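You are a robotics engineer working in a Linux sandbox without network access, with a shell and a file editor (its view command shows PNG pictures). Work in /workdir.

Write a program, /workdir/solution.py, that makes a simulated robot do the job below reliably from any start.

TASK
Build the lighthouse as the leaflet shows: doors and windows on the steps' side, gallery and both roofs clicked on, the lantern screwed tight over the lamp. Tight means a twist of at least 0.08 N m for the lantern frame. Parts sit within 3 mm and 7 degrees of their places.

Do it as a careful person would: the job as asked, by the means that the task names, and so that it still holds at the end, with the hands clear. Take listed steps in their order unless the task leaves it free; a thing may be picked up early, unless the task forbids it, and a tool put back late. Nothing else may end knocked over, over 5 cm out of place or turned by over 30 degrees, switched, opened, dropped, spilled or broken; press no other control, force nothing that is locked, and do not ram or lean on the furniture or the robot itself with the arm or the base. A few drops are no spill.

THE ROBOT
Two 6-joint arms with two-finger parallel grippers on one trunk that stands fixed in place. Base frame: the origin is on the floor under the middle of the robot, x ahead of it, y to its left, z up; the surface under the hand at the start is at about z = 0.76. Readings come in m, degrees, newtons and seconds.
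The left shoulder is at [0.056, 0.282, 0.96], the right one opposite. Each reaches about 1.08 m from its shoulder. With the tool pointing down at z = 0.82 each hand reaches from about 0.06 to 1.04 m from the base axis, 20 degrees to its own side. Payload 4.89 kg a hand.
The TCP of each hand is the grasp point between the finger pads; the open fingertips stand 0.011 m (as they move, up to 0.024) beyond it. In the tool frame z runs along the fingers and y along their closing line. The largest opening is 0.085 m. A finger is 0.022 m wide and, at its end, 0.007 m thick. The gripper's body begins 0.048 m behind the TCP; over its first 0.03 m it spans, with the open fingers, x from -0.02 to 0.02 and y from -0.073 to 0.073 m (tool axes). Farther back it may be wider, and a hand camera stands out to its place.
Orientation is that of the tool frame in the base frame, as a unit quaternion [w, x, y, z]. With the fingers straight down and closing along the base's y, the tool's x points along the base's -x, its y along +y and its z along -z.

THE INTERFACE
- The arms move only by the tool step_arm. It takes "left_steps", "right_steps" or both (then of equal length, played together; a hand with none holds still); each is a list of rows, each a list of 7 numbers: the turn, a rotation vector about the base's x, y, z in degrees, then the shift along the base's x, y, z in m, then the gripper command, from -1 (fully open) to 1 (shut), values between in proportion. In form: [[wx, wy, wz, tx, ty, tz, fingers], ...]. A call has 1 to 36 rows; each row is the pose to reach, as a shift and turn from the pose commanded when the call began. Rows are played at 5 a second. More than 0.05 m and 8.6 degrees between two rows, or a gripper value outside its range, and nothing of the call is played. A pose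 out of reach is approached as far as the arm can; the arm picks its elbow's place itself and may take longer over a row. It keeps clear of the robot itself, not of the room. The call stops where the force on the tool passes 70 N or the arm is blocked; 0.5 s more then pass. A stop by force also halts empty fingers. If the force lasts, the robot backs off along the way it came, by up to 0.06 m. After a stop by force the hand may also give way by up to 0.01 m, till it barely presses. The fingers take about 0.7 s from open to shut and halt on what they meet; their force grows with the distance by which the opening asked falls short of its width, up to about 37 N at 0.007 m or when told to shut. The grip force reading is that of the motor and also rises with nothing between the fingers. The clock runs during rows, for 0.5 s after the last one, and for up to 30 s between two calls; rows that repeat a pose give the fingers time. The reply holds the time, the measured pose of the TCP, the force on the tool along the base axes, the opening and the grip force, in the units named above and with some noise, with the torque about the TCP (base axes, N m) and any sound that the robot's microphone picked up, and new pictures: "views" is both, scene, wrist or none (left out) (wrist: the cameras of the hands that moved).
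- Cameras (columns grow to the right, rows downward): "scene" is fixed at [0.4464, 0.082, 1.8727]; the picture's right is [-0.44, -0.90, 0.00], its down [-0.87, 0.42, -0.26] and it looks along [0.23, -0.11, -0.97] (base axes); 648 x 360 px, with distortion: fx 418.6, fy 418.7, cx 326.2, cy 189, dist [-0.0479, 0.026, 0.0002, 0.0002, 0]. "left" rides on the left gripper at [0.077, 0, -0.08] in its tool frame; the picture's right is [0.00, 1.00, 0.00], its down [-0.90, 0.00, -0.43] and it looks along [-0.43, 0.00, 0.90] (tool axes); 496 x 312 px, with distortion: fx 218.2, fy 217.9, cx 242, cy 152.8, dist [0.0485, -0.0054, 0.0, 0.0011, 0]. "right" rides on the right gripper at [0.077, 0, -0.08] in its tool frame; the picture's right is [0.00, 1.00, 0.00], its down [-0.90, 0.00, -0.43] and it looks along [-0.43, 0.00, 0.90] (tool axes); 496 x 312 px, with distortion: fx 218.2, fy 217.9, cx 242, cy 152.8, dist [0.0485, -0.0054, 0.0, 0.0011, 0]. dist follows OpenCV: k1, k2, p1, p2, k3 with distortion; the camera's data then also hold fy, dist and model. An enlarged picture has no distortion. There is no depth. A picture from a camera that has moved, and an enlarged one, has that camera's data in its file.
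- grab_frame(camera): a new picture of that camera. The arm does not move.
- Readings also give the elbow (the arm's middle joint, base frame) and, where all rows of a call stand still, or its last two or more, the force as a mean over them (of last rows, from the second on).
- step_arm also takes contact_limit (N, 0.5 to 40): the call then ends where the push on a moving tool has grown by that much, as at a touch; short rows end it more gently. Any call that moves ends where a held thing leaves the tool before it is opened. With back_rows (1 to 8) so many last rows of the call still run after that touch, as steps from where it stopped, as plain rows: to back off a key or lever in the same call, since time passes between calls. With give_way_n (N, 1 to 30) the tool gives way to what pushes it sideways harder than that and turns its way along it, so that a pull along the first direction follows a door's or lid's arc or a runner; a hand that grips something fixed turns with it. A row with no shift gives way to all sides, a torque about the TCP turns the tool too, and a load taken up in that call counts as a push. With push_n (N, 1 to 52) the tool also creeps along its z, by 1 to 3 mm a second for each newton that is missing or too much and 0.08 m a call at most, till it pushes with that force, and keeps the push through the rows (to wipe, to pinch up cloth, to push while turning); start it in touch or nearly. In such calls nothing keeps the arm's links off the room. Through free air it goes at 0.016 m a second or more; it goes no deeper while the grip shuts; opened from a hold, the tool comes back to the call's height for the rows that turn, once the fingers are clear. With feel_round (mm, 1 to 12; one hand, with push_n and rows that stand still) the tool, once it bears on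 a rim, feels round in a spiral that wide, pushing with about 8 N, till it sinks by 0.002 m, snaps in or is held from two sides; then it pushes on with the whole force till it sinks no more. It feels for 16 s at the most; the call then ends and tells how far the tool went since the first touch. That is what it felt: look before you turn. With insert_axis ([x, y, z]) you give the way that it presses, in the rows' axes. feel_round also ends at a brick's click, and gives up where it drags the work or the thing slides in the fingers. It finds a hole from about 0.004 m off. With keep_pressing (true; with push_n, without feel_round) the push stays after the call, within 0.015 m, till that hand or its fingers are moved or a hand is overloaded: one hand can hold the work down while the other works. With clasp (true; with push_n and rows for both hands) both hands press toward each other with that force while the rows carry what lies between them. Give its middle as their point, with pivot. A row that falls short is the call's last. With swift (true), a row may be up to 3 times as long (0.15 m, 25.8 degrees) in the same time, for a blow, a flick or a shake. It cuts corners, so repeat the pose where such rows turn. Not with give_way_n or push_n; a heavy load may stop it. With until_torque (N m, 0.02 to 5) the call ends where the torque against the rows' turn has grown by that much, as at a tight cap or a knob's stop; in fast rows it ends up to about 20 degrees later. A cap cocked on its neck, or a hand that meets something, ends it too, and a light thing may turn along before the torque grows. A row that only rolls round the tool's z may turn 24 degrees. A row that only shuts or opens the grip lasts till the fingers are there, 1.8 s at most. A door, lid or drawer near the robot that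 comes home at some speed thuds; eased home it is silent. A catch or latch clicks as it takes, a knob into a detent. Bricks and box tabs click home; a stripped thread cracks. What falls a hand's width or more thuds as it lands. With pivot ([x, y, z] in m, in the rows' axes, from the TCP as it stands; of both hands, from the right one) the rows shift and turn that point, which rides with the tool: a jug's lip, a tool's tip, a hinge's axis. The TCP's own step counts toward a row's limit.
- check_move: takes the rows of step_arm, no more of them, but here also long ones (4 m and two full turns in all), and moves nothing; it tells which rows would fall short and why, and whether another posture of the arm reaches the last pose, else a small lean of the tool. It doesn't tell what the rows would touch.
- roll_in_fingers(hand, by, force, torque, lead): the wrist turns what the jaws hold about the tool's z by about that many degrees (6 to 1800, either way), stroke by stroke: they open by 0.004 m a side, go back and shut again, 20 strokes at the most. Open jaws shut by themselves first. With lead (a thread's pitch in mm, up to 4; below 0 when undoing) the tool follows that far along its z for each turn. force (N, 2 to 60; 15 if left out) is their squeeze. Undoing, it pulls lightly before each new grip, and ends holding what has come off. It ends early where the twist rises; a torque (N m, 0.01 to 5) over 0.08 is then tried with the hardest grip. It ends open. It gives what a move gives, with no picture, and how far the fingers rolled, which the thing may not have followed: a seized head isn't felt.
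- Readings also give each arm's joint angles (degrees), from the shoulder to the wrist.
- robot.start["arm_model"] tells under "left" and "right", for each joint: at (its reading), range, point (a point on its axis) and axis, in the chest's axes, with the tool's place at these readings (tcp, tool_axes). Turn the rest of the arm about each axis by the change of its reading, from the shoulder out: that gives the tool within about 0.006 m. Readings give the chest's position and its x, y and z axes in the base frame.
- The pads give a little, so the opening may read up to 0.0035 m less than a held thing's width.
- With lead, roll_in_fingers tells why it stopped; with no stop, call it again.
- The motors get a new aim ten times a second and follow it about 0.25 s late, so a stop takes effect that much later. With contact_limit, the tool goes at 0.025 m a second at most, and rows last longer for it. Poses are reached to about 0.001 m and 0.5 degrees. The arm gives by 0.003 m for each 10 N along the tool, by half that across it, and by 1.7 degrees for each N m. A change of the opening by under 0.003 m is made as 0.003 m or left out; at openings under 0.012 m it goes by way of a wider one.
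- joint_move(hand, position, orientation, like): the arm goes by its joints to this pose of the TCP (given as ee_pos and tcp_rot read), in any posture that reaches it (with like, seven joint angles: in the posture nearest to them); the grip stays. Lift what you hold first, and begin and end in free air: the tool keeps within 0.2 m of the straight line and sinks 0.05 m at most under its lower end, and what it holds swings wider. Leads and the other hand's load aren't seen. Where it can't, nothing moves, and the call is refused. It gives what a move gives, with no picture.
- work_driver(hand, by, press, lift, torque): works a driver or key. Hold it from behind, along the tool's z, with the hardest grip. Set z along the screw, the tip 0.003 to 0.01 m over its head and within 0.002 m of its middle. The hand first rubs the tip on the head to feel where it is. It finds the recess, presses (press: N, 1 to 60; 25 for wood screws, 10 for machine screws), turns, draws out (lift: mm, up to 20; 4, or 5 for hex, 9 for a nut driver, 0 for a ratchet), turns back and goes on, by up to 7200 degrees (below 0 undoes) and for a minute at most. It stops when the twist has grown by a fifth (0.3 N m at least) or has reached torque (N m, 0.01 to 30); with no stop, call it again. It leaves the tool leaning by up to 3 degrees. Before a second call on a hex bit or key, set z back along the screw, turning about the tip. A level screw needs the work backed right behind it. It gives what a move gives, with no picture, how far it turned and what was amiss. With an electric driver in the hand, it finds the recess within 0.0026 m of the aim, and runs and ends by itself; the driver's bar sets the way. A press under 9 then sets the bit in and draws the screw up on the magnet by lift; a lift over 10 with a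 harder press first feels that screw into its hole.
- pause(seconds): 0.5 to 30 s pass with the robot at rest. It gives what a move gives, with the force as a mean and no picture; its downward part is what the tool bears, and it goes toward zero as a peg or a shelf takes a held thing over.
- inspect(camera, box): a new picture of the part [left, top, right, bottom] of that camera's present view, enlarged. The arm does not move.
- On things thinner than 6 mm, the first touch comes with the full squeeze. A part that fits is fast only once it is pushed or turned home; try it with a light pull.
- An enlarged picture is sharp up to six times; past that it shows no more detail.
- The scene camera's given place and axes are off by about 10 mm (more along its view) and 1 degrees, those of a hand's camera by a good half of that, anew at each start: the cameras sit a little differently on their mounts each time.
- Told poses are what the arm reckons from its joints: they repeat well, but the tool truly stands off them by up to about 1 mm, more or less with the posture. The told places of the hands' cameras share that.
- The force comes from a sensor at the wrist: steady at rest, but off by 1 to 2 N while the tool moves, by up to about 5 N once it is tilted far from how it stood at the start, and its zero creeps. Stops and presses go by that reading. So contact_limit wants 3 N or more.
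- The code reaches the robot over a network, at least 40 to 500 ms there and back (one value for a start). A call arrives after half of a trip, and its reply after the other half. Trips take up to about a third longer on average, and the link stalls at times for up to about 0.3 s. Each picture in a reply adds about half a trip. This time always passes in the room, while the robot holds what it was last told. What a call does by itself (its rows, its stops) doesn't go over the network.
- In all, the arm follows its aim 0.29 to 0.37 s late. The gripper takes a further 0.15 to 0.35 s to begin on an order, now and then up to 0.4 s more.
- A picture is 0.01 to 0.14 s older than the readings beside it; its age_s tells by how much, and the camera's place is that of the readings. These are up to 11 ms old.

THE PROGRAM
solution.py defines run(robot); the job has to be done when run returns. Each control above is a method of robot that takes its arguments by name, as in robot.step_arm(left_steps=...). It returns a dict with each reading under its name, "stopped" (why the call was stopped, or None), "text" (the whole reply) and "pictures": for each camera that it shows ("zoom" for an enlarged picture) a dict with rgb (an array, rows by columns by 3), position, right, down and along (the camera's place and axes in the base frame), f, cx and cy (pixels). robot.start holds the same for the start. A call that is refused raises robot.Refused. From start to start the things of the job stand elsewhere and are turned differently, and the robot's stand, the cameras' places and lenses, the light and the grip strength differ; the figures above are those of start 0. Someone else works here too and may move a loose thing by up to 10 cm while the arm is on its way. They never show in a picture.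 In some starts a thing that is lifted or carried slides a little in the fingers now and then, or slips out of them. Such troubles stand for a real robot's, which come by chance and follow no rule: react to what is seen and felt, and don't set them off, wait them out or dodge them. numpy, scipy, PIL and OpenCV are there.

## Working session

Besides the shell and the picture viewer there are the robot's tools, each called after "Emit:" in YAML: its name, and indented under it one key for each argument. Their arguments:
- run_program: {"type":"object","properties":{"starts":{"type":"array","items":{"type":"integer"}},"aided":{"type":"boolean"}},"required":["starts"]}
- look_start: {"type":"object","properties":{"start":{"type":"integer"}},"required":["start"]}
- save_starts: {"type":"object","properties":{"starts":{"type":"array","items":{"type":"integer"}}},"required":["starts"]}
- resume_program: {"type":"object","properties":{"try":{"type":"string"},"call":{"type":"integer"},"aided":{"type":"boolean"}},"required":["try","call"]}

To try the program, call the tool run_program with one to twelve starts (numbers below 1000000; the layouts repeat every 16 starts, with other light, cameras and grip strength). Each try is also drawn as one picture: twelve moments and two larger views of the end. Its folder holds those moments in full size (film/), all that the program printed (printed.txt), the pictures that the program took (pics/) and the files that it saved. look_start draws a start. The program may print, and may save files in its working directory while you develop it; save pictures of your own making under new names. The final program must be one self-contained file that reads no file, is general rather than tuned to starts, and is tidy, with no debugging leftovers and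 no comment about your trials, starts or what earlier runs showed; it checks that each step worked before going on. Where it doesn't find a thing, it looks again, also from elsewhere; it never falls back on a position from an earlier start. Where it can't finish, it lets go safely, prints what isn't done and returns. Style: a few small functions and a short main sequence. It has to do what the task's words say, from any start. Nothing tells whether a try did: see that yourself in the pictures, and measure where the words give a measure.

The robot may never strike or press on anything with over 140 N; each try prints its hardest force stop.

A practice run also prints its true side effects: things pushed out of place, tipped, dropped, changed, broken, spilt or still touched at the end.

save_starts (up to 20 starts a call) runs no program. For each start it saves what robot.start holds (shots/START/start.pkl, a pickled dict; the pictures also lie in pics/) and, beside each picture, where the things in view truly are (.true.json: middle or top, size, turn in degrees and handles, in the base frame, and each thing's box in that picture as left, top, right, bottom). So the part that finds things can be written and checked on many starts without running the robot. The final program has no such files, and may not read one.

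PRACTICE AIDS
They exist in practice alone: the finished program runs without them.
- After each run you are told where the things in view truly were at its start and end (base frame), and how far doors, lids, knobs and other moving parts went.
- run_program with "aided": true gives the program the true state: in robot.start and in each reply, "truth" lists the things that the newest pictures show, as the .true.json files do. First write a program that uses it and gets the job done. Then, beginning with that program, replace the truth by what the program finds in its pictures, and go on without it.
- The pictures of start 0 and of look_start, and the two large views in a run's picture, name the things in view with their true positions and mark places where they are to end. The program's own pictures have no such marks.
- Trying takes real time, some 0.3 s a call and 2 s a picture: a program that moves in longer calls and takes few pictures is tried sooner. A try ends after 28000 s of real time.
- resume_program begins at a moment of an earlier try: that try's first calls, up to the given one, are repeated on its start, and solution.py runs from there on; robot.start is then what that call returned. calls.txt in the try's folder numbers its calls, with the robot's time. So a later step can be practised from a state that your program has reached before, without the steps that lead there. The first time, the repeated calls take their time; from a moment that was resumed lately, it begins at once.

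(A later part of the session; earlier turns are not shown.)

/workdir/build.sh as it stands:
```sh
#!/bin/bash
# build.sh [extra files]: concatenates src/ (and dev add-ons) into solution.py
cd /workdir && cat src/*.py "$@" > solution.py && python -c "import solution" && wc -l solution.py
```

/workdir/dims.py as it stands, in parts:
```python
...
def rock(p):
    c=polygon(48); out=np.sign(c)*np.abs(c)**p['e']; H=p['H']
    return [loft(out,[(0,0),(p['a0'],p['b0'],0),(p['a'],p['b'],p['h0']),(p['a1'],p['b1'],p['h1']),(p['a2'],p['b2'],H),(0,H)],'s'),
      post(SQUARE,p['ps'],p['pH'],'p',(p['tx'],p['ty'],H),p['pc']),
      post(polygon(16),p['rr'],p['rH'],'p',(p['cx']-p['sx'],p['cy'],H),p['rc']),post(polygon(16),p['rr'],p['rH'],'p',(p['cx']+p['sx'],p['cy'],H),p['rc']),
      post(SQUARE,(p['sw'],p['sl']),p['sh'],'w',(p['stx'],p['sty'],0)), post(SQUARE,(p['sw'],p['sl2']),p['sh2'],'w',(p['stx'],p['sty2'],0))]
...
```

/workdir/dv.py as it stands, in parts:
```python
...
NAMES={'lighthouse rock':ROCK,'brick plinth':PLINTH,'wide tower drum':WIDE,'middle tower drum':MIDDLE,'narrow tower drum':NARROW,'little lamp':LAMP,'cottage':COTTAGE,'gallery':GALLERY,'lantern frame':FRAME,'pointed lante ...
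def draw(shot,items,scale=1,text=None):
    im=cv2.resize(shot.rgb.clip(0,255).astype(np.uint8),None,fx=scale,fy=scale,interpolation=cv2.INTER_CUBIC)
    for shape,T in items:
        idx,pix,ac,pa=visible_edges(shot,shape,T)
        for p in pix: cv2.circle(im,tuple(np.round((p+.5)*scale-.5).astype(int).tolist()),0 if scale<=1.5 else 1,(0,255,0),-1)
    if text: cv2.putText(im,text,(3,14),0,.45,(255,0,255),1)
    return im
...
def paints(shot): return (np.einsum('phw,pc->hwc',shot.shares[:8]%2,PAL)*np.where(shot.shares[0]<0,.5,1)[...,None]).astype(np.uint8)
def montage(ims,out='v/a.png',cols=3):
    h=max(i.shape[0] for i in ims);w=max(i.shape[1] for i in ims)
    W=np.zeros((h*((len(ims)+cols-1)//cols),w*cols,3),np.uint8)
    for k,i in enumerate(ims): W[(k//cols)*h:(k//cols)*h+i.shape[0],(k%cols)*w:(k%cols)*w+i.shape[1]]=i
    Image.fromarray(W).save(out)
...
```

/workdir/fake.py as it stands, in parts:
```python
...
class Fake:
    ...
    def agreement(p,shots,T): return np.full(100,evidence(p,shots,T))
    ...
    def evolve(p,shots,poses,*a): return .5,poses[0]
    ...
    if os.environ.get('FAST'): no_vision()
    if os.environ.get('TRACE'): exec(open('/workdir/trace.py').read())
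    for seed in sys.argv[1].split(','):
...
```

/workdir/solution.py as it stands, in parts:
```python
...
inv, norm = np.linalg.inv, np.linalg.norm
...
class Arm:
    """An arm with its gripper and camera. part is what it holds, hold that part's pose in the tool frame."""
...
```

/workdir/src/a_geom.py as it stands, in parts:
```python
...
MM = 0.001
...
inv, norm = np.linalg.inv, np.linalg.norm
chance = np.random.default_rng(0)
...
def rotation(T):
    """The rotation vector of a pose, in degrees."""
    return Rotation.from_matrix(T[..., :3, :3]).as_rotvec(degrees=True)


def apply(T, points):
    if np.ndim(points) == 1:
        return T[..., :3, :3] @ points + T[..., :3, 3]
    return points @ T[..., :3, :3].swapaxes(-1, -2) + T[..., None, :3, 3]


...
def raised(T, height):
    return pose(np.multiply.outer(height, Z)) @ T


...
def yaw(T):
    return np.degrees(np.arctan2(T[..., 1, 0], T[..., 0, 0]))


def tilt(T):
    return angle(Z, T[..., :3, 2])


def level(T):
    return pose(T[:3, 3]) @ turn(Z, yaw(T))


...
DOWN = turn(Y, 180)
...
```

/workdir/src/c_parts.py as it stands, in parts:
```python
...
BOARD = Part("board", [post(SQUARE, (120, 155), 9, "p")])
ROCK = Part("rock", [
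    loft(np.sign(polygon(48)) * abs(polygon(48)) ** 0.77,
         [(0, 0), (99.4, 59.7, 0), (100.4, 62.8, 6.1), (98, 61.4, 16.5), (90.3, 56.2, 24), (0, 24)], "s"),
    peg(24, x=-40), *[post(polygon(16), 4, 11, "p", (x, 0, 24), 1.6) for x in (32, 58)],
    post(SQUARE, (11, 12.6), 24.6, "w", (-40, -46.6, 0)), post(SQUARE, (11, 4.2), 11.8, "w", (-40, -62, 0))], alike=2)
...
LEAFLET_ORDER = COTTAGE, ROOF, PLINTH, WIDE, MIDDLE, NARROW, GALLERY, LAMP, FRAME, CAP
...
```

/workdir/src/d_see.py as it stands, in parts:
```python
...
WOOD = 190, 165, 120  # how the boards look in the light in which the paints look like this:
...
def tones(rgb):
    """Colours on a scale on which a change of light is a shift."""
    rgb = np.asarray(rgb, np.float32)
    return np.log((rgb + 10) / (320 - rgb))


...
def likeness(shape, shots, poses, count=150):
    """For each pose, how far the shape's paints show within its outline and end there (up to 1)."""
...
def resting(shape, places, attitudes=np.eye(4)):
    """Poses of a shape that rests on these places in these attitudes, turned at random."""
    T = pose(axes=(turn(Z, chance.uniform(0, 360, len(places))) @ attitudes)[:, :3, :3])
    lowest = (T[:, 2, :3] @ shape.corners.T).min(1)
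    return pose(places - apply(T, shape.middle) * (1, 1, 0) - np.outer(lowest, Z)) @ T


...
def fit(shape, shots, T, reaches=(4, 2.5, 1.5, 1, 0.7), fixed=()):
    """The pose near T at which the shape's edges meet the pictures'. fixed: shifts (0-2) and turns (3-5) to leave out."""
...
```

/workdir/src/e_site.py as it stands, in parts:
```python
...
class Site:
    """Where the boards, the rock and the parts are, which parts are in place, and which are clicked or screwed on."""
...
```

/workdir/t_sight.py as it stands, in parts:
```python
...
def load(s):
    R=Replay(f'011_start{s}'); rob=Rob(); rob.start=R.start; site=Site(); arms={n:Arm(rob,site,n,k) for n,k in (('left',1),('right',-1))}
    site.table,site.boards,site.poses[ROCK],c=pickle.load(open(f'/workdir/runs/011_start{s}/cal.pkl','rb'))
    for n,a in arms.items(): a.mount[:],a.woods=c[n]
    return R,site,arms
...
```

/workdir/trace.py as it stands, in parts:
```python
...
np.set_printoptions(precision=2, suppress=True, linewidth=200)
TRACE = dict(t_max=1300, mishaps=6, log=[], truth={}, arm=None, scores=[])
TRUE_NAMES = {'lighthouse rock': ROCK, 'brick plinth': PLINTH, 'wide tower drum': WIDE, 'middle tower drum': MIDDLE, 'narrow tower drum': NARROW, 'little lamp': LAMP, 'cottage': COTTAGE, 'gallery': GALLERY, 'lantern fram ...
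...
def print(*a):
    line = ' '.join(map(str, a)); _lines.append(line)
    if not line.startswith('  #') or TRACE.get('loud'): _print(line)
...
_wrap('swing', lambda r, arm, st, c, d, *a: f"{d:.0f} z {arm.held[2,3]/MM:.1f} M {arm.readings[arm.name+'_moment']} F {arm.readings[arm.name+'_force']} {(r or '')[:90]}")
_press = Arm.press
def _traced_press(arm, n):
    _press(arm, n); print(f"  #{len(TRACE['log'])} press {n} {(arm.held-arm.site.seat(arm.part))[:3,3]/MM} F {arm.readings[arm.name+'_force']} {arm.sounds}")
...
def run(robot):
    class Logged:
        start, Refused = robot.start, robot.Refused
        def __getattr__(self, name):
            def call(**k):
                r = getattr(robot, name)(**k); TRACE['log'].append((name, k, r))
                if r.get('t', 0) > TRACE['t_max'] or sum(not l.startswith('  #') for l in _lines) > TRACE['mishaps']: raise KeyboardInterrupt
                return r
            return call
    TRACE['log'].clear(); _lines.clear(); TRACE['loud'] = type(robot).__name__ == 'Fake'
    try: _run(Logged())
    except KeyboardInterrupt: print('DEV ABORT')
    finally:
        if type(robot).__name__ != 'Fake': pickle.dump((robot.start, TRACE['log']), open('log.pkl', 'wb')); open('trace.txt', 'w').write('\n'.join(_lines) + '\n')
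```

View /workdir/runs/013_start22/film.png

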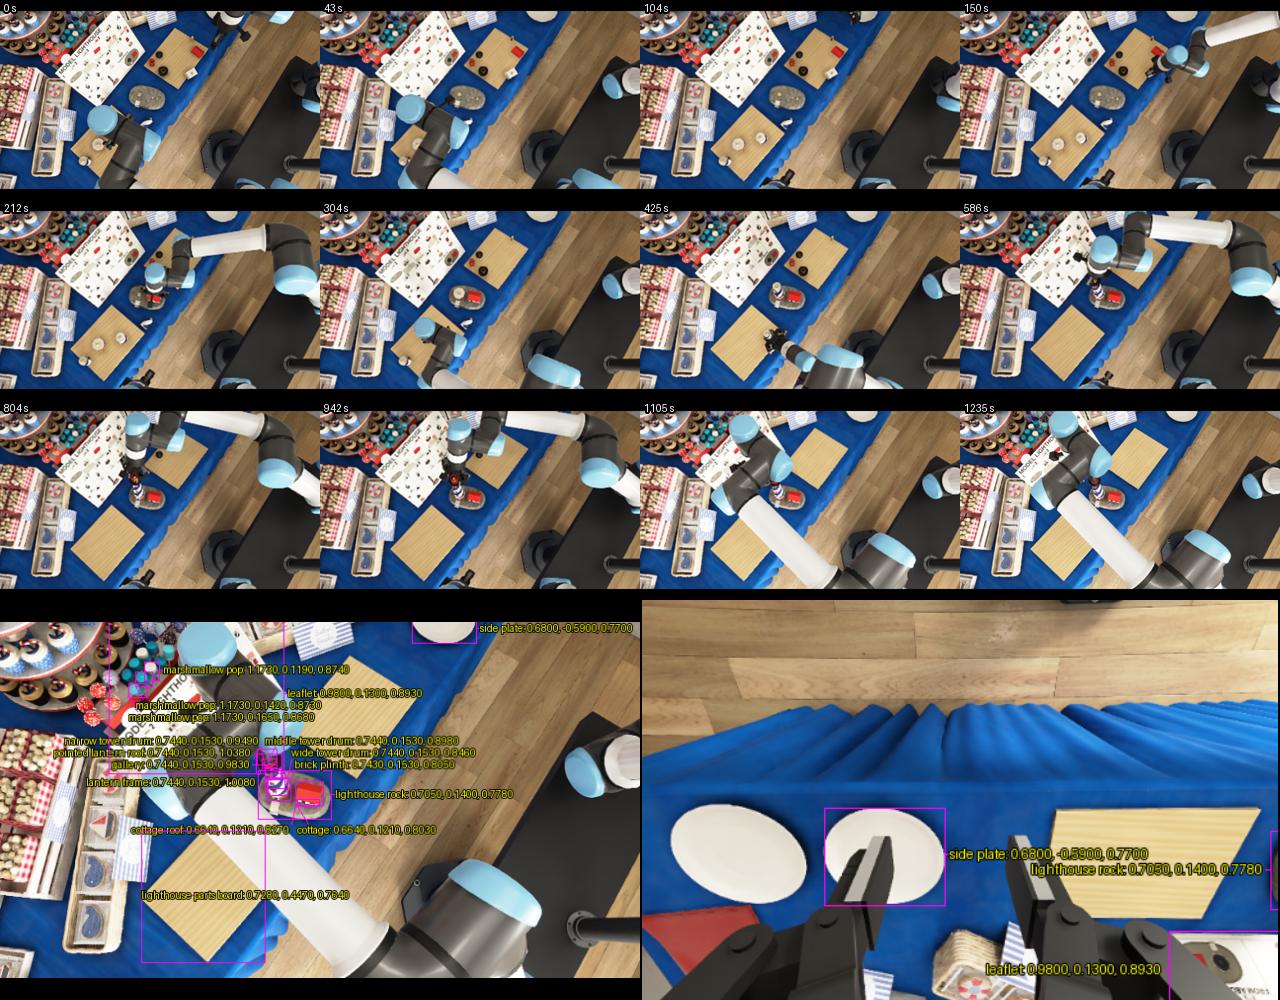

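```bash
cd /workdir && for s in 16 21 23 29; do echo == $s; grep -E "press|^The plinth|slipped|FAILED" runs/013_start$s/trace.txt | cut -c1-150 | head -12;  sed -n '/examine lamp/,$p' runs/013_start$s/trace.txt | cut -c1-130 | head -24; done; cat runs/013_start17/trace.txt
```

```text
== 16
  #85 press 6 [ 0.8  -0.34  6.3 ] F [-1.0, -0.8, 6.3] 
  #91 press 6 [0.95 0.12 1.49] F [-1.2, -0.4, 6.1] 
  #92 press 18 [1.12 0.27 1.3 ] F [-1.1, -0.2, 16.8] 
  #93 press 28 [ 0.55  0.41 -6.8 ] F [-4.4, -3.0, 22.2]  snap
  #120 press 6 [ 0.75 -0.53 -1.37] F [-1.2, -0.9, 6.1] 
  #218 press 6 [ 0.15 -0.11  1.39] F [-0.3, -0.2, 4.8] 
  #219 press 18 [0.53 0.33 1.09] F [-0.8, -0.5, 17.2] 
  #220 press 28 [ 0.2  -0.02 -0.21] F [-0.8, -0.7, 27.6]  snap
  #244 press 6 [0.28 0.04 9.45] F [0.3, -0.3, 5.3] 
  #250 press 6 [ 0.74 -0.24  9.4 ] F [0.0, -0.6, 6.2] 
  #256 press 6 [-0.42  0.29  8.92] F [0.3, -0.2, 5.5] 
  #262 press 6 [-0.44  0.66  8.76] F [-0.2, -0.3, 5.1] 
  #229 examine lamp [ 657.4 -346.2  769.2] yaw 173.4 tilt 0.4 lead/ev [ inf 0.5  0.5  0.44]
  #232 measure lamp d [-1.06  0.53 -2.36] [-1.01 -0.1   0.01] 0.64
  #234 grasp w 16.0 [  0.16  -0.38 113.41] off [ 0.5  -0.69  0.34]
  #237 measure lamp d [ 2.47  3.81 -5.79] [-14.27 -23.67   0.16] 0.43
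  #238 measure galler d [-1.04 -0.33 -0.  ] [0. 0. 0.] 0.64
  #242 line_up [0.22 0.11 0.43] [-0.01  0.2  -0.18]
  #243 touch_down [0.21 0.06 9.72] F [0.1, -0.6, 0.6]
  #244 press 6 [0.28 0.04 9.45] F [0.3, -0.3, 5.3] 
  #248 line_up [-0.16 -0.1   0.37] [ 0.05 -0.47  0.05]
  #249 touch_down [ 0.94 -0.1   9.77] F [-0.2, -0.8, 0.0]
  #250 press 6 [ 0.74 -0.24  9.4 ] F [0.0, -0.6, 6.2] 
  #254 line_up [-0.04  0.54  0.55] [-0.01  0.27  0.09]
  #255 touch_down [0.01 0.44 9.65] F [0.4, -0.2, 0.6]
  #256 press 6 [-0.42  0.29  8.92] F [0.3, -0.2, 5.5] 
  #260 line_up [-0.24  0.34 -0.06] [-0.1  -0.05  0.18]
  #261 touch_down [-0.59  0.85  9.44] F [0.2, -0.8, 0.3]
  #262 press 6 [-0.44  0.66  8.76] F [-0.2, -0.3, 5.1] 
  #266 line_up [-0.29 -0.15 -0.56] [-0.1  -0.05  0.18]
  #267 touch_down [-0.69 -0.25  9.94] F [-0.1, -0.4, 0.5]
  #268 press 6 [-0.74 -0.04  9.06] F [0.0, -0.3, 5.5] 
  #272 line_up [-0.01 -0.27  0.05] [-0.07 -0.05 -0.36]
  #273 touch_down [-0.16 -0.88  9.75] F [0.2, -0.4, 0.7]
  #274 press 6 [-0.41 -0.46  9.27] F [-0.3, -0.6, 6.4] 
  #278 line_up [-0.34 -0.76  0.02] [0.27 0.27 0.08]
== 21
  #63 press 6 [-0.   -0.01  1.32] F [-1.8, 0.3, 6.1] 
  #88 press 6 [-0.54 -0.05  1.93] F [-1.2, 0.2, 5.9] 
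  #89 press 18 [ 0.35  0.18 -1.17] F [-4.2, -2.6, 17.4] 
  #90 press 28 [ 1.37  0.17 -8.16] F [-3.5, -2.5, 21.9]  snap
  #104 measure FAILED the plinth is not where it should be [ 0.    0.1   0.01  0.07 -0.    0.08]
  #104 grasp FAILED the plinth is not where it should be [ 0.    0.1   0.01  0.07 -0.    0.08]
The plinth: the plinth is not where it should be.
  #227 press 6 [0.5  0.07 2.27] F [-0.9, 0.3, 5.4] 
  #228 press 18 [0.57 0.33 1.87] F [-1.1, 0.2, 18.3] 
  #229 press 28 [0.78 0.48 0.47] F [-1.5, -0.1, 27.3]  snap
  #253 press 6 [ 0.04 -0.34  9.34] F [-2.4, 1.8, 5.4] 
  #259 press 6 [-0.17 -0.01  9.42] F [-1.2, 1.9, 4.9] 
  #238 examine lamp [ 548.8 -200.3  769.4] yaw 165.0 tilt 0.3 lead/ev [ inf 0.57 0.55 0.49]
  #241 measure lamp d [-0.33  0.23 -1.05] [-0.37 -0.03 -0.09] 0.65
  #243 grasp w 15.7 [ -0.28  -0.16 149.73] off [ 0.83 -0.2  -0.25]
  #246 measure lamp d [ 4.65  2.87 -8.64] [-15.22 -23.13   2.65] 0.34
  #247 measure galler d [0.2  0.25 0.  ] [ 0. -0.  0.] 0.62
  #251 line_up [ 0.07 -0.32 -0.6 ] [ 0.07 -0.13  0.12]
  #252 touch_down [-0.01 -0.43  9.59] F [-2.1, 1.9, 1.5]
  #253 press 6 [ 0.04 -0.34  9.34] F [-2.4, 1.8, 5.4] 
  #257 line_up [-0.66  0.25  0.36] [-0.12  0.3   0.11]
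  #258 touch_down [-0.16  0.05  9.76] F [-1.2, 2.0, 1.0]
  #259 press 6 [-0.17 -0.01  9.42] F [-1.2, 1.9, 4.9] 
  #263 line_up [-0.94  0.34  0.01] [ 0.1  -0.13 -0.41]
  #264 touch_down [-0.46  0.76  9.27] F [-1.1, 1.0, 0.6]
  #265 press 6 [-0.4   0.63  8.91] F [-1.5, 0.7, 4.6] 
  #269 line_up [ 0.29 -0.06 -0.54] [-0.12  0.3   0.11]
  #270 touch_down [0.14 0.65 9.16] F [-1.5, 1.4, 0.4]
  #271 press 6 [0.01 0.73 8.5 ] F [-1.5, 1.3, 5.3] 
  #275 line_up [ 0.27 -0.12  0.5 ] [ 0.07 -0.13  0.12]
  #276 touch_down [-0.41 -0.03  9.59] F [-1.1, 0.9, 1.6]
  #277 press 6 [-0.46 -0.04  9.34] F [-1.4, 1.1, 5.4] 
  #281 line_up [ 0.89 -0.65  0.06] [-0.12  0.3   0.11]
  #282 touch_down [ 0.24 -1.15  9.76] F [-1.0, 0.6, 1.0]
  #283 press 6 [ 0.21 -0.59  9.6 ] F [-1.2, -0.2, 7.0] 
  #287 line_up [-0.14 -0.55  0.21] [ 0.1  -0.13 -0.41]
== 23
  #61 press 6 [ 0.04 -0.34 -0.14] F [-0.6, 0.5, 6.1] 
  #85 press 6 [ 0.1  -0.14  1.81] F [-0.7, 0.0, 6.0] 
  #86 press 18 [ 0.48 -0.16  1.51] F [-4.0, -0.9, 17.1] 
  #87 press 28 [ 0.4  -0.6  -0.29] F [-7.0, -5.3, 27.2]  snap
  #113 press 6 [-0.16 -0.05  5.25] F [-3.4, 0.0, 1.4] 
The middle drum: it slipped out of the fingers.
The narrow drum: it slipped out of the fingers.
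  #304 press 6 [-0.45  0.38  0.71] F [-0.2, 1.3, 5.6] 
  #305 press 18 [-0.6   0.71 -0.59] F [-0.9, 0.7, 17.9]  snap
  #325 line_up FAILED a move was refused: row 1 steps farther than a row can; nothing moved []
  #343 grasp FAILED it has moved [0.55 0.45 0.46 0.4  0.44 0.66]
  #367 grasp FAILED it has moved [0.46 0.49 0.46 0.5  0.46 0.5 ]
  #314 examine lamp [ 778.9 -306.9  769.3] yaw -41.2 tilt 1.6 lead/ev [ inf 0.5  0.5  0.39]
  #317 measure lamp d [-1.21 -1.09 -1.6 ] [-1.71 -0.8  -0.14] 0.69
  #319 grasp w 15.7 [ -3.86  -5.04 138.7 ] off [0.19 0.14 0.43]
  #322 measure lamp d [ -7.85   2.01 -20.11] [31.76  2.15  4.64] 0.48
  #323 measure galler d [-0.56  0.39 -0.  ] [-0.  0. -0.] 0.66
  #325 line_up FAILED a move was refused: row 1 steps farther than a row can; nothing moved []
The lamp: a move was refused: row 1 steps farther than a row can; nothing moved.
  #330 measure lamp d [ 2.35 -2.78 -9.14] [13.3   1.78 -0.43] 0.53
  #332 touch_down [ 0.11 -0.4  -4.42] F [-0.6, 0.7, 0.1]
  #340 examine lamp [ 758.5 -295.1  769.7] yaw 153.3 tilt 2.0 lead/ev [ inf 0.41 0.49 0.47]
  #343 measure lamp d [-1.66 -0.13 -4.02] [-2.59 -0.22 -0.16] 0.66
  #343 grasp FAILED it has moved [0.55 0.45 0.46 0.4  0.44 0.66]
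The lamp: it has moved.
  #350 assign lamp:0.32[ 76 -30]/4 lanter:0.37[ 84 -53]/89 pointe:0.34[ 66 -27]/88
  #357 assign lamp:0.32[ 76 -30]/4 lanter:0.37[ 84 -53]/89 pointe:0.34[ 66 -27]/88
  #364 examine lamp [ 758.6 -295.2  769.6] yaw 148.2 tilt 1.0 lead/ev [ inf 0.43 0.56 0.4 ]
  #367 measure lamp d [ -2.39  -5.18 -21.81] [ 4.51 -9.31  0.11] 0.50
  #367 grasp FAILED it has moved [0.46 0.49 0.46 0.5  0.46 0.5 ]
The lamp: it has moved.
  #373 assign lamp:0.33[ 76 -30]/8 lanter:0.38[ 84 -53]/88 pointe:0.36[ 66 -27]/90
  #380 assign lamp:0.33[ 76 -30]/8 lanter:0.38[ 84 -53]/88 pointe:0.36[ 66 -27]/90
  #387 examine lamp [ 758.7 -295.2  769.4] yaw 144.1 tilt 1.7 lead/ev [ inf 0.42 0.48 0.51]
  #390 measure lamp d [-0.88 -2.28 -7.87] [ 0.2  -2.32  0.16] 0.60
  #390 grasp FAILED it has moved [0.48 0.5  0.48 0.6  0.53 0.6 ]
== 29
  #20 find_board FAILED the left board is not to be seen []
  #26 find_board FAILED the left board is not to be seen []
  #59 examine FAILED it is not where it was seen [0.34 0.25 0.08 0.08 0.21 0.2 ]
  #118 press 6 [-0.03 -0.23  1.95] F [0.2, 0.6, 5.5] 
  #119 press 18 [0.51 0.18 1.75] F [-1.7, 1.3, 17.8] 
  #120 press 28 [ 1.15  0.49 -7.45] F [-2.5, 0.7, 21.4]  snap
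  #199 examine FAILED it is not where it was seen [0.06 0.08 0.06 0.01 0.07 0.02]
  #251 press 6 [0.22 0.52 1.5 ] F [-1.0, 0.4, 5.4] 
  #252 press 18 [0.73 0.75 0.3 ] F [-1.5, -1.1, 17.6]  snap
  #264 grasp FAILED it has moved [0.49 0.49 0.5  0.5  0.5  0.5 ]
  #288 grasp FAILED it has moved [0.5  0.51 0.5  0.49 0.49 0.52]
  #312 grasp FAILED it has moved [0.49 0.48 0.49 0.48 0.49 0.48]
  #261 examine lamp [ 793.1 -278.3  768.5] yaw 89.7 tilt 89.3 lead/ev [ inf 0.42 0.5  0.45]
  #264 measure lamp d [  9.39   0.1  -15.01] [  9.56 -15.1    1.17] 0.50
  #264 grasp FAILED it has moved [0.49 0.49 0.5  0.5  0.5  0.5 ]
The lamp: it has moved.
  #270 assign lamp:0.31[ 80 -28]/15 lanter:0.46[ 72 -25]/1 pointe:0.40[ 74 -18]/48
  #277 assign lamp:0.31[ 80 -28]/15 lanter:0.46[ 72 -25]/1 pointe:0.40[ 74 -18]/48
  #284 examine lamp [ 793.  -278.2  768.4] yaw 89.5 tilt 89.4 lead/ev [ inf 0.39 0.51 0.47]
  #288 measure lamp d [  8.13   0.17 -13.43] [  3.03 -13.42  -0.37] 0.52
  #288 grasp FAILED it has moved [0.5  0.51 0.5  0.49 0.49 0.52]
The lamp: it has moved.
  #294 assign lamp:0.29[ 80 -28]/8 lanter:0.45[ 72 -25]/1 pointe:0.43[ 76 -18]/20
  #301 assign lamp:0.29[ 80 -28]/8 lanter:0.45[ 72 -25]/1 pointe:0.43[ 76 -18]/20
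  #309 examine lamp [ 793.1 -278.4  768.2] yaw 89.6 tilt 89.6 lead/ev [ inf 0.41 0.49 0.45]
  #312 measure lamp d [ 1.82  0.55 -5.97] [ 6.76 -4.7  -0.45] 0.48
  #312 grasp FAILED it has moved [0.49 0.48 0.49 0.48 0.49 0.48]
The lamp: it has moved.
DEV ABORT
  #14 calibrate left [637.9 -29.1 759.4] yaw 178.3 tilt 0.0 mount [  0.49   6.92 -12.96] [-0.23  0.93 -0.01] [0.6  0.43]
  #20 find_board FAILED the left board is not to be seen []
Trying again: the left board is not to be seen.
  #26 find_board FAILED the left board is not to be seen []
Trying again: the left board is not to be seen.
  #32 find_board FAILED the left board is not to be seen []
Gave up: the left board is not to be seen.
Not done: cottage, cottage roof, plinth, wide drum, middle drum, narrow drum, gallery, lamp, lantern frame, pointed roof.
```

```bash
cd /workdir && python - <<'E'
s=open('/workdir/trace.py').read()
s=s.replace("_press = Arm.press\n","""_Shot, _gripper = Shot, gripper
@lru_cache(None)
def gripper(mm):
    g = _gripper(mm); g.name = mm; return g
class Shot(_Shot):
    def __init__(self, picture, mount, wood, screens=(), depth=np.inf):
        _Shot.__init__(self, picture, mount, wood, screens, depth)
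        TRACE['shots'].append((len(TRACE['log']) - 1, mount.copy(), wood, [(s.name, T.copy()) for s, T in screens], depth))
def _case(name):
    inner = globals()[name]
    def outer(arm, *a):
        first, poses = len(TRACE['shots']), {p.name: T.copy() for p, T in arm.site.poses.items()}
        case = dict(kind=name, arm=arm.name, held=getattr(arm.part, 'name', None), args=[getattr(x, 'name', x) for x in a if not isinstance(x, list)], poses=poses, built=[p.name for p in arm.site.built], boards=list(arm.site.boards), result=None)
        try: case['result'] = r = inner(arm, *a); return r
        finally:
            case.update(shots=TRACE['shots'][first:] or TRACE['shots'][-3:], tool=arm.tool, after={p.name: T.copy() for p, T in arm.site.poses.items()})
            if name == 'sightings': case['result'] = None
            TRACE['cases'].append(case)
    globals()[name] = outer
for _name in CASES: _case(_name)
_press = Arm.press
""")
s=s.replace("TRACE = dict(t_max","CASES = 'measure', 'examine', 'find_board', 'sightings'\nTRACE = dict(shots=[], cases=[], t_max")
s=s.replace("open('trace.txt', 'w')","pickle.dump(TRACE['cases'], open('cases.pkl', 'wb')); open('trace.txt', 'w')")
open('/workdir/trace.py','w').write(s)
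E
cat > replay.py <<'E'
# replay.py folder : re-runs the current build on a log's replies (only valid while the calls are the same)
import sys,pickle,os,time
folder='/workdir/runs/'+sys.argv[1]; start,log=pickle.load(open(folder+'/log.pkl','rb'))
exec(open('/workdir/solution.py').read())
class Fake:
    class Refused(Exception): pass
    i=0; start=start
    def __getattr__(s,name):
        def call(**k):
            if s.i>=len(log): raise KeyboardInterrupt
            n,kk,r=log[s.i]
            rows=k.get('right_steps') or k.get('left_steps')
            if rows and norm(rows[0][:3])>8.6: raise s.Refused('row')
            assert n==name,(s.i,n,name); s.i+=1; return r
        return call
_print=lambda *a:None
try: run(Fake())
finally: pickle.dump(TRACE['cases'],open(folder+'/cases.pkl','wb')); sys.stdout.write(f"{sys.argv[1]} {len(TRACE['log'])}/{len(log)} {time.process_time():.0f}s\n")
E
./build.sh trace.py; export OMP_NUM_THREADS=1 OPENBLAS_NUM_THREADS=1; ls runs/013_start16; (for s in 16 17 21; do python replay.py 013_start$s 2>&1 | tail -2; done) & (for s in 23 29 22; do python replay.py 013_start$s 2>&1 | tail -2; done); wait
```

```text
1335 solution.py
calls.txt
film
film.png
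log.pkl
pics
printed.txt
solution.py
trace.txt
           ^^^^^^^
AssertionError: (329, 'inspect', 'step_arm')
013_start16 484/484 195s
013_start17 33/33 6s
013_start21 491/491 178s
013_start29 313/313 207s
013_start22 539/539 166s
```

```bash
cd /workdir && cat >> dv.py <<'E'
BYNAME={p.name:p for p in (*LEAFLET_ORDER,ROCK,BOARD)}
class Run:
    """Recorded cases (measure, examine, ...) of a traced try."""
    def __init__(s,folder):
        s.name=folder; s.start,s.log=pickle.load(open(f'/workdir/runs/{folder}/log.pkl','rb')); s.cases=pickle.load(open(f'/workdir/runs/{folder}/cases.pkl','rb'))
        for c in s.cases: c['n']=c['shots'][-1][0]+1; c['part']=BYNAME.get(c['args'][0]) if c['args'] and isinstance(c['args'][0],str) else None
    def shots(s,c): return [Shot(s.log[i][2]['pictures']['zoom'],m,w,[(BYNAME.get(k) or gripper(k),T) for k,T in sc],d) for i,m,w,sc,d in c['shots']]
    def case(s,n): return [c for c in s.cases if c['n']==n][0]
    def truth(s,c,part):
        for i in range(c['n']-1,max(c['n']-2,0),-1):
            for t in s.log[i][2].get('truth') or []:
                if NAMES.get(t['name']) is part: return t
E
cat > t_v.py <<'E'
exec(open('dv.py').read())
ims=[]
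for a in sys.argv[1:]:
    f,ns=a.split(':'); R=Run(f)
    for n in ns.split(','):
        c=R.case(int(n)); p=c['part']
        for sh in R.shots(c):
            if c['kind']=='measure':
                T=c['args'][1]; ims+=[draw(sh,[(p,T)],1,f'{f} {n} prior')[:,60:-60],paints(sh)[:,60:-60],draw(sh,[(p,c['result'])] if c['result'] is not None else [],1)[:,60:-60]]
            else: ims+=[draw(sh,[(p,c['after'][p.name])] if p and p.name in c['after'] else [],1,f'{f} {n}')]
        print(a,n,R.truth(c,p))
montage(ims,cols=int(os.environ.get('COLS',3)))
E
export OMP_NUM_THREADS=1; python t_v.py 013_start16:232,237 013_start29:264 013_start22:257 | cut -c1-300
```

```text
013_start16:232,237 232 {'name': 'little lamp', 'centre': [0.657, -0.347, 0.787], 'size': [0.016, 0.016, 0.037], 'yaw': 44.0, 'tilt': 0, 'foot_top_z': [0.769, 0.806]}
013_start16:232,237 237 {'name': 'little lamp', 'centre': [0.682, 0.062, 1.036], 'size': [0.016, 0.016, 0.037], 'yaw': -21.0, 'tilt': 1, 'foot_top_z': [1.018, 1.055]}
013_start29:264 264 {'name': 'little lamp', 'centre': [0.812, -0.279, 0.768], 'size': [0.016, 0.016, 0.037], 'yaw': -90.0, 'tilt': 90, 'foot_top_z': [0.757, 0.779]}
013_start22:257 257 {'name': 'little lamp', 'centre': [0.744, 0.153, 1.002], 'size': [0.016, 0.016, 0.037], 'yaw': 18.0, 'tilt': 0, 'foot_top_z': [0.983, 1.02]}
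```

View /workdir/v/a.png

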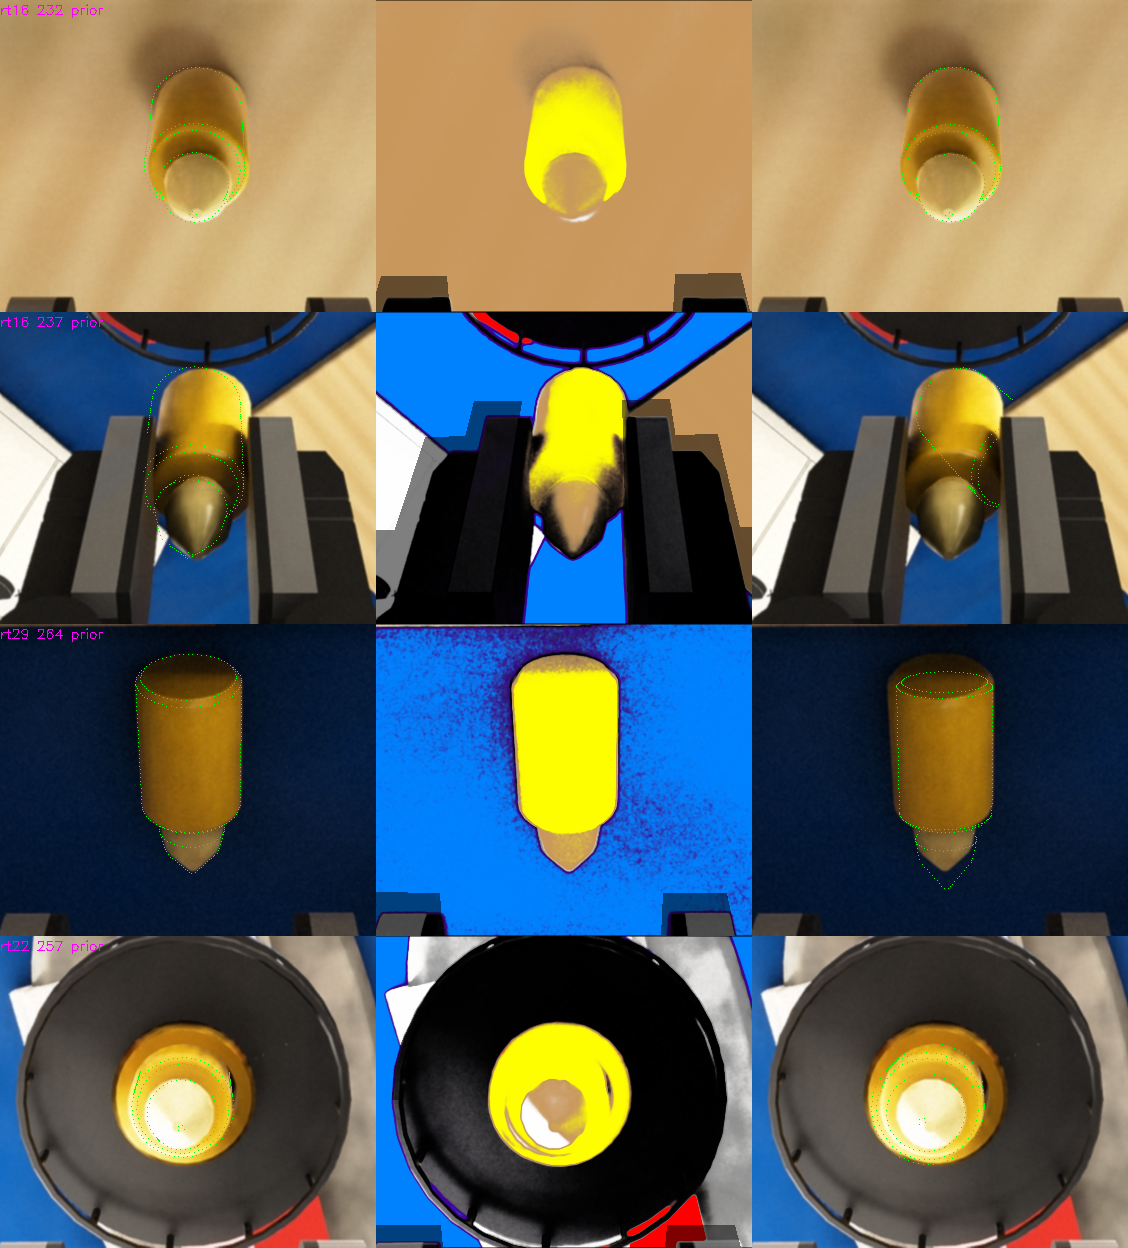

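```bash
cd /workdir && export OMP_NUM_THREADS=1; cat > t_m.py <<'E'
exec(open('dv.py').read())
for f in sys.argv[1:]:
    R=Run(f)
    for c in R.cases:
        if c['kind']=='measure' and c['held']==c['part'].name and c['result'] is not None:
            p,T,r=c['part'],c['args'][1],c['result']; A=level(c['tool']@DOWN)[:3,:3]; t=R.truth(c,p)
            tr=(np.array(t['centre'])-apply(T,p.middle))@A/MM if t else None
            print(f[-2:],c['n'],p.name[:9].ljust(9),'fit',(apply(r,p.middle)-apply(T,p.middle))@A/MM,rotation(r@inv(T))@A,'true',None if t is None else (tr.round(1),t['tilt'],round(tilt(T))))
E
python t_m.py 013_start16 013_start21 013_start22 013_start23 013_start29 | sed 's/array//; s/  */ /g'
cat > t_b.py <<'E'
exec(open('dv.py').read())
ims=[]
for f in ['013_start17','013_start29']:
    R=Run(f)
    for c in [c for c in R.cases if c['kind']=='find_board'][:1]:
        sh=R.shots(c); print(c['shots'][0][2],c['shots'][-1][2],tones(WOOD))
        ims+=[draw(s,[]) for s in sh]+[paints(s) for s in sh]
montage([i[::3,::3].repeat(2,0).repeat(2,1) for i in ims])
E
python t_b.py
```

```text
16 55 cottage fit [-0.11 0.43 0.67] [ 0.58 0.33 -0.15] true (([1.2, 0.1, 0. ]), 0, 0)
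16 78 cottage r fit [-1.02 0.29 1.06] [ 0.12 -0.62 0.02] true (([ 0.3, -0.8, -0.4]), 0, 0)
16 113 plinth fit [0.81 1.52 0.48] [ 0.31 -0.5 0.16] true (([1.1, 0.8, 1.5]), 1, 0)
16 138 wide drum fit [-0.26 0.66 0.3 ] [0.29 0.1 0.05] true (([ 1.2, -0.7, 0.8]), 0, 0)
16 163 middle dr fit [-2.21 0.23 0.19] [0.37 0.14 0.54] true (([-0.6, 0.3, 1.1]), 0, 0)
16 187 narrow dr fit [-1.72 0.47 0.03] [0.26 0.15 0.19] true (([-0.8, 0.6, 0.8]), 0, 0)
16 211 gallery fit [-0.35 0.98 0.62] [ 0.25 -0.53 -0.09] true (([ 0.4, 0.3, -2.4]), 0, 0)
16 237 lamp fit [ 2.8 9.23 -7.94] [-27.12 -5.33 0.16] true (([-0.1, 1.2, -0.5]), 1, 0)
16 283 lamp fit [ 2.23 1.36 -2.88] [-4.69 5.18 0.08] true (([ -3.2, -10.7, 3.3]), 28, 0)
16 384 lamp fit [-3.78 0.26 -7.11] [-4.83 10.93 -0.22] true (([ -0.9, -0.3, -12.9]), 178, 0)
16 403 lamp fit [-1.66 0.03 -5.14] [-2.46 5.46 0.13] true (([-0.8, -0.2, 0.1]), 2, 0)
16 421 lamp fit [ 4.31 8.62 -11.08] [-28.7 -3.58 0.14] true (([-0.3, 0.1, -0.3]), 1, 0)
16 460 lamp fit [-0.08 1.58 -0.49] [-24.41 -0.44 0.59] true (([ 0. , 0.2, -0.6]), 90, 90)
16 479 lamp fit [-0.28 1.08 -0. ] [11.83 0.16 -0.91] true (([-0.2, -0.4, 0.5]), 90, 90)
21 56 cottage fit [-0.46 0.03 -1.7 ] [ 0.38 -0.26 -0.03] true (([-0.1, 0.8, -1.9]), 1, 0)
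21 81 cottage r fit [-0.2 -0.57 -0.74] [0.75 6.14 0.59] true (([ 0.2, -0.4, -0.2]), 1, 0)
21 124 plinth fit [-0.95 1.37 1.51] [ 0.16 -0.37 0.13] true (([-0.2, -0.1, 2.1]), 1, 0)
21 148 wide drum fit [-1.26 0.57 -1.9 ] [ 0.29 0.1 -2.62] true (([ 0.1, -0.6, -1.3]), 0, 0)
21 172 middle dr fit [-0.38 0.4 0.92] [ 0.15 0.26 -0.97] true (([ 0.6, -0.3, 1.7]), 0, 0)
21 195 narrow dr fit [-1.2 0.13 0.99] [ 0.25 0.14 -0.78] true (([-0.9, -0.1, 1.5]), 0, 0)
21 220 gallery fit [-0.71 -1.49 -0.27] [-1.02 -0.54 -0.03] true (([-0.3, -1.4, -2.6]), 1, 0)
21 246 lamp fit [ 3.63 7.07 -10.8 ] [-27.32 -4.56 2.65] true (([ 1. , -1. , -2.8]), 0, 0)
21 292 lamp fit [-1.38 -0.33 0.68] [-2.65 -1.57 -0.03] true (([ -2.3, -10.2, 3.9]), 28, 0)
21 329 lamp fit [ -2.44 -0.31 -16.22] [ 0.86 -18.96 -0.99] true (([-0.1, -0.3, -1.1]), 10, 0)
21 367 lamp fit [ 0.01 -0.07 -0.31] [-8.82 -0.71 0.08] true (([-0.2, -0.5, 0.8]), 91, 90)
21 385 lamp fit [ 5.73 -1.59 -18.02] [ 1.63 25.6 -0.32] true (([-0.4, -0.3, 1.6]), 91, 90)
21 404 lamp fit [-2.1 -0.65 -7.81] [12.32 26.98 0.34] true (([-0.1, 0.6, 1.4]), 90, 90)
21 422 lamp fit [ 5.2 0.01 -19.48] [14.74 23.39 -2.55] true (([ 0.1, -0.1, 1.6]), 90, 90)
21 441 lamp fit [ 10.99 -0.89 -27.77] [12.07 32.11 1.39] true (([-0. , -0.6, 1. ]), 91, 90)
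21 462 lamp fit [ 0.06 -0.98 -1.53] [ 0.46 -1.31 -0.07] true (([ 1.2, -0.2, 0.1]), 1, 0)
21 480 lamp fit [ 4.12 4.34 -6.59] [-17.67 2.75 1.13] true (([-0.5, -0.2, 1.1]), 0, 0)
22 55 cottage fit [-1.36 0.09 -1.89] [ 0. -0.36 0.2 ] true (([-1.8, -0. , -3. ]), 0, 1)
22 78 cottage r fit [-0.45 -0.2 -4.7 ] [-1.72 -0.35 0.55] true (([-0.2, 0.1, -5.6]), 2, 0)
22 106 plinth fit [ 1.75 -0.24 0.39] [0.12 0.27 0.24] true (([ 1. , -0.5, -0.2]), 0, 0)
22 129 wide drum fit [-0.05 -0.17 0.34] [0.04 0.15 0.51] true (([-0.7, 0. , 0.5]), 0, 0)
22 154 middle dr fit [ 1.2 -0.47 0.22] [-0.02 0.49 0.3 ] true (([ 0.6, -0.6, -0.1]), 0, 0)
22 179 narrow dr fit [-0.09 -0.57 -0.77] [-0.04 0.12 1.05] true (([-0.6, -0.5, 0.1]), 0, 0)
22 198 narrow dr fit [-0.14 -0.65 0.5 ] [0.08 0.36 0.28] true (([-0.4, -0.2, 0.2]), 0, 0)
22 223 gallery fit [ 0.61 0.12 -0.45] [-0.06 -0.46 -0.12] true (([-0.5, -0.1, -2. ]), 0, 0)
22 248 lamp fit [ 1.57 0.83 -3.93] [ 0.85 1.4 -0.01] true (([ 0.3, 0.5, -1.8]), 1, 0)
22 281 lantern f fit [0.36 0.45 0.22] [0.08 0.16 0.02] true (([-0.5, 0.2, -1.5]), 0, 0)
22 444 pointed r fit [-0.26 0.37 0.08] [ 0.05 0.26 -0.44] true (([-0.8, 0.2, -2. ]), 0, 0)
23 54 cottage fit [ 0.91 1. -0.53] [-0.34 1.6 0.44] true (([ 1. , -0.7, 0. ]), 1, 0)
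23 78 cottage r fit [-0.42 1.18 0.67] [ 0.13 0.35 -0.11] true (([-0.1, -0.2, 0.1]), 0, 0)
23 106 plinth fit [-1.49 0.92 -2.27] [ 0.43 -0.25 -0.76] true (([-0.3, 0.9, -2.1]), 1, 0)
23 130 wide drum fit [-0.27 0.19 -0.15] [0.06 0.16 1.71] true (([-1.7, -0.2, -0.4]), 0, 0)
23 181 middle dr fit [-0.02 0.16 -3.53] [ 0.43 0.25 -3.78] true (([-0.7, 0.2, -3.6]), 0, 0)
23 233 narrow dr fit [ 0.16 1.42 -0.28] [-4.02 -0.16 -0.71] true (([-0.2, -0.2, -0.5]), 90, 90)
23 253 narrow dr fit [-0.02 -1.2 -0.61] [0.67 0.22 0.75] true (([-0.7, -0.2, -1. ]), 2, 0)
23 271 narrow dr fit [-0.37 -0.67 -0.12] [0.08 0.18 1.61] true (([ 0.7, -0.2, -0.7]), 0, 0)
23 297 gallery fit [ 0.17 0.18 -0.6 ] [ 0.53 0.17 -0.04] true (([ 1.2, -1.1, -2.4]), 1, 0)
23 322 lamp fit [ 6.26 8.19 -22.97] [-31.56 -4.17 4.64] true (([-0.1, -0.6, -0.2]), 1, 0)
29 88 cottage fit [-0. 0.18 -0.36] [-0.12 1.04 0.32] true (([ 0.3, 0.1, -0.8]), 0, 0)
29 111 cottage r fit [-0.2 0.02 0.44] [-0.34 -1.31 0.06] true (([-0.2, -0.1, -0.3]), 1, 0)
29 138 plinth fit [-0.73 0.39 0.32] [0.15 0.21 0.42] true (([0.4, 0.6, 0.2]), 0, 0)
29 161 wide drum fit [-0.68 -0.63 0.24] [-0.07 0.36 0.06] true (([-0.2, 0.3, 0.4]), 0, 0)
29 184 middle dr fit [-0.7 0.75 -0.25] [ 0.03 0.32 -0.13] true (([-0.7, 0.6, -0.2]), 0, 0)
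29 220 narrow dr fit [ 0.39 0.56 -0.01] [-0. 0.56 -0.69] true (([ 0.5, -0.2, -0.1]), 0, 0)
29 244 gallery fit [ 0.48 -0.35 -0.02] [-0.52 -0.5 -0.01] true (([ 0.2, -0.7, -2.4]), 1, 0)
[ 0.05 -0.28 -0.8 ] [ 0.12 -0.2  -0.71] [ 0.43  0.12 -0.43]
[-0.27 -0.65 -1.17] [-0.18 -0.57 -1.08] [ 0.43  0.12 -0.43]
```

View /workdir/v/a.png

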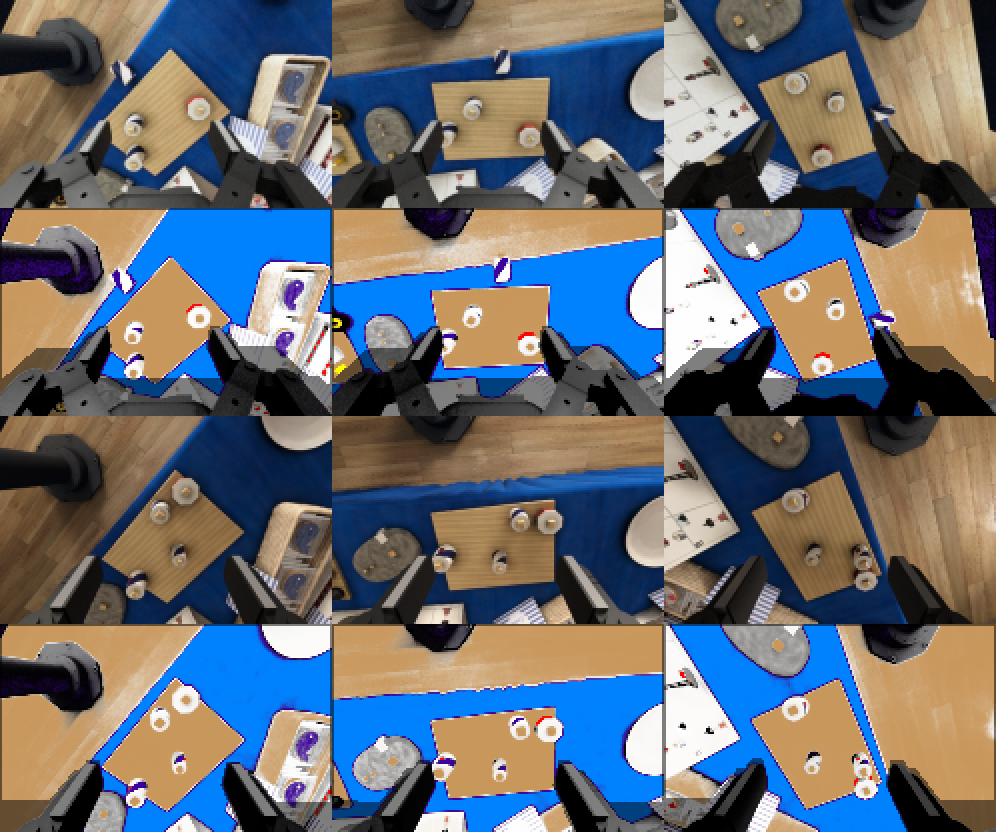

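```bash
cd /workdir && export OMP_NUM_THREADS=1; cat > t_l.py <<'E'
exec(open('dv.py').read())
ims=[]
for f,ns in [('013_start16',(237,403,421)),('013_start21',(246,462,480)),('013_start22',(248,)),('013_start23',(322,))]:
    R=Run(f)
    for n in ns:
        c=R.case(n); p,T=c['part'],c['args'][1]; A=level(c['tool']@DOWN)[:3,:3]; sh=R.shots(c); t=R.truth(c,p)
        out=[]
        for dz in (0,-3,-6):
            r=fit(p,sh,raised(T,dz*MM),(3,2,1.5,1,.7,.5),(3,4,5)); out+=[(r-T)[:3,3]@A/MM,round(agreement(p,sh,r).mean(),2)]
        print(f[-2:],n,*out,'true',((np.array(t['centre'])-apply(T,p.middle))@A/MM).round(1))
        r=fit(p,sh,T,(3,2,1.5,1,.7,.5),(3,4,5)); ims.append(draw(sh[0],[(p,r)],2)[:,340:-340])
montage(ims,cols=4)
for f in ['013_start17','013_start29']:
    R=Run(f)
    for c in [c for c in R.cases if c['kind']=='find_board']:
        sh=R.shots(c); site=Site(); rock=c['poses']['rock']
        for k in range(2):
            places = rock[:3, 3] + chance.uniform((-0.2, 0.2, 0), (0.2, 0.5, 0), (1500, 3))
            s,T = evolve(BOARD, sh, resting(BOARD, places), 25 * MM * (X + Y), 20 * Z)
            T2 = fit(BOARD, sh, T, (15, 8, 5, 3, 2), (2, 3, 4)); print(f,round(s,2),T[:3,3],round(yaw(T)),T2[:3,3],likeness(BOARD,sh,T2[None]),likeness(BOARD,sh,T2[None],500),agreement(BOARD,sh,T2).mean().round(2))
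E
python t_l.py
```

```text
16 237 [0.07 1.55 0.2 ] 0.39 [0.1  1.54 0.18] 0.39 [  5.38   0.7  -12.38] 0.25 true [-0.1  1.2 -0.5]
16 403 [-1.07  0.36 -3.04] 0.57 [-1.18  0.3  -4.24] 0.57 [-1.23  0.28 -4.89] 0.57 true [-0.8 -0.2  0.1]
16 421 [ 0.29  1.43 -1.03] 0.43 [ 0.3   1.44 -1.04] 0.43 [ 4.36  0.85 -8.12] 0.37 true [-0.3  0.1 -0.3]
21 246 [ 0.49 -0.51 -2.11] 0.41 [ 0.51 -0.51 -2.14] 0.41 [  6.11   0.02 -10.73] 0.32 true [ 1.  -1.  -2.8]
21 462 [ 0.18 -1.   -0.74] 0.62 [ 0.19 -1.   -0.71] 0.62 [ 0.18 -1.   -0.74] 0.62 true [ 1.2 -0.2  0.1]
21 480 [-0.37  0.39  0.47] 0.41 [ 0.79  0.23 -1.28] 0.39 [ 13.19  -0.52 -22.51] 0.33 true [-0.5 -0.2  1.1]
22 248 [ 0.54  0.96 -1.28] 0.54 [ 0.66  0.93 -1.63] 0.54 [ 0.66  0.93 -1.63] 0.54 true [ 0.3  0.5 -1.8]
23 322 [ 0.33  0.37 -0.91] 0.46 [ 0.74  0.38 -1.73] 0.45 [ 3.42  0.18 -7.28] 0.4 true [-0.1 -0.6 -0.2]
013_start17 0.59 [0.63 0.26 0.76] 175 [0.63 0.27 0.76] [0.48] [0.45] 0.46
013_start17 0.59 [0.63 0.26 0.76] 175 [0.63 0.27 0.76] [0.48] [0.45] 0.46
013_start17 0.6 [0.62 0.27 0.76] 175 [0.63 0.27 0.76] [0.49] [0.45] 0.46
013_start17 0.59 [0.62 0.26 0.76] 175 [0.63 0.27 0.76] [0.49] [0.45] 0.46
013_start17 0.6 [0.63 0.26 0.76] 175 [0.63 0.27 0.76] [0.49] [0.46] 0.5
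013_start17 0.6 [0.63 0.26 0.76] 175 [0.63 0.27 0.76] [0.49] [0.46] 0.5
013_start29 0.59 [0.65 0.31 0.76] -178 [0.65 0.31 0.76] [0.5] [0.49] 0.51
013_start29 0.6 [0.65 0.3  0.76] -178 [0.65 0.31 0.76] [0.5] [0.49] 0.51
013_start29 0.6 [0.65 0.3  0.76] -178 [0.65 0.31 0.76] [0.5] [0.47] 0.51
013_start29 0.6 [0.65 0.3  0.76] -178 [0.65 0.31 0.76] [0.5] [0.47] 0.51
013_start29 0.62 [0.65 0.3  0.76] -178 [0.65 0.31 0.76] [0.51] [0.48] 0.5
013_start29 0.62 [0.65 0.31 0.76] -178 [0.65 0.31 0.76] [0.51] [0.48] 0.5
013_start29 0.18 [0.63 0.26 0.76] 97 [0.63 0.27 0.76] [0.24] [0.17] 0.13
013_start29 0.18 [0.63 0.26 0.76] 99 [0.63 0.27 0.76] [0.26] [0.19] 0.12
```

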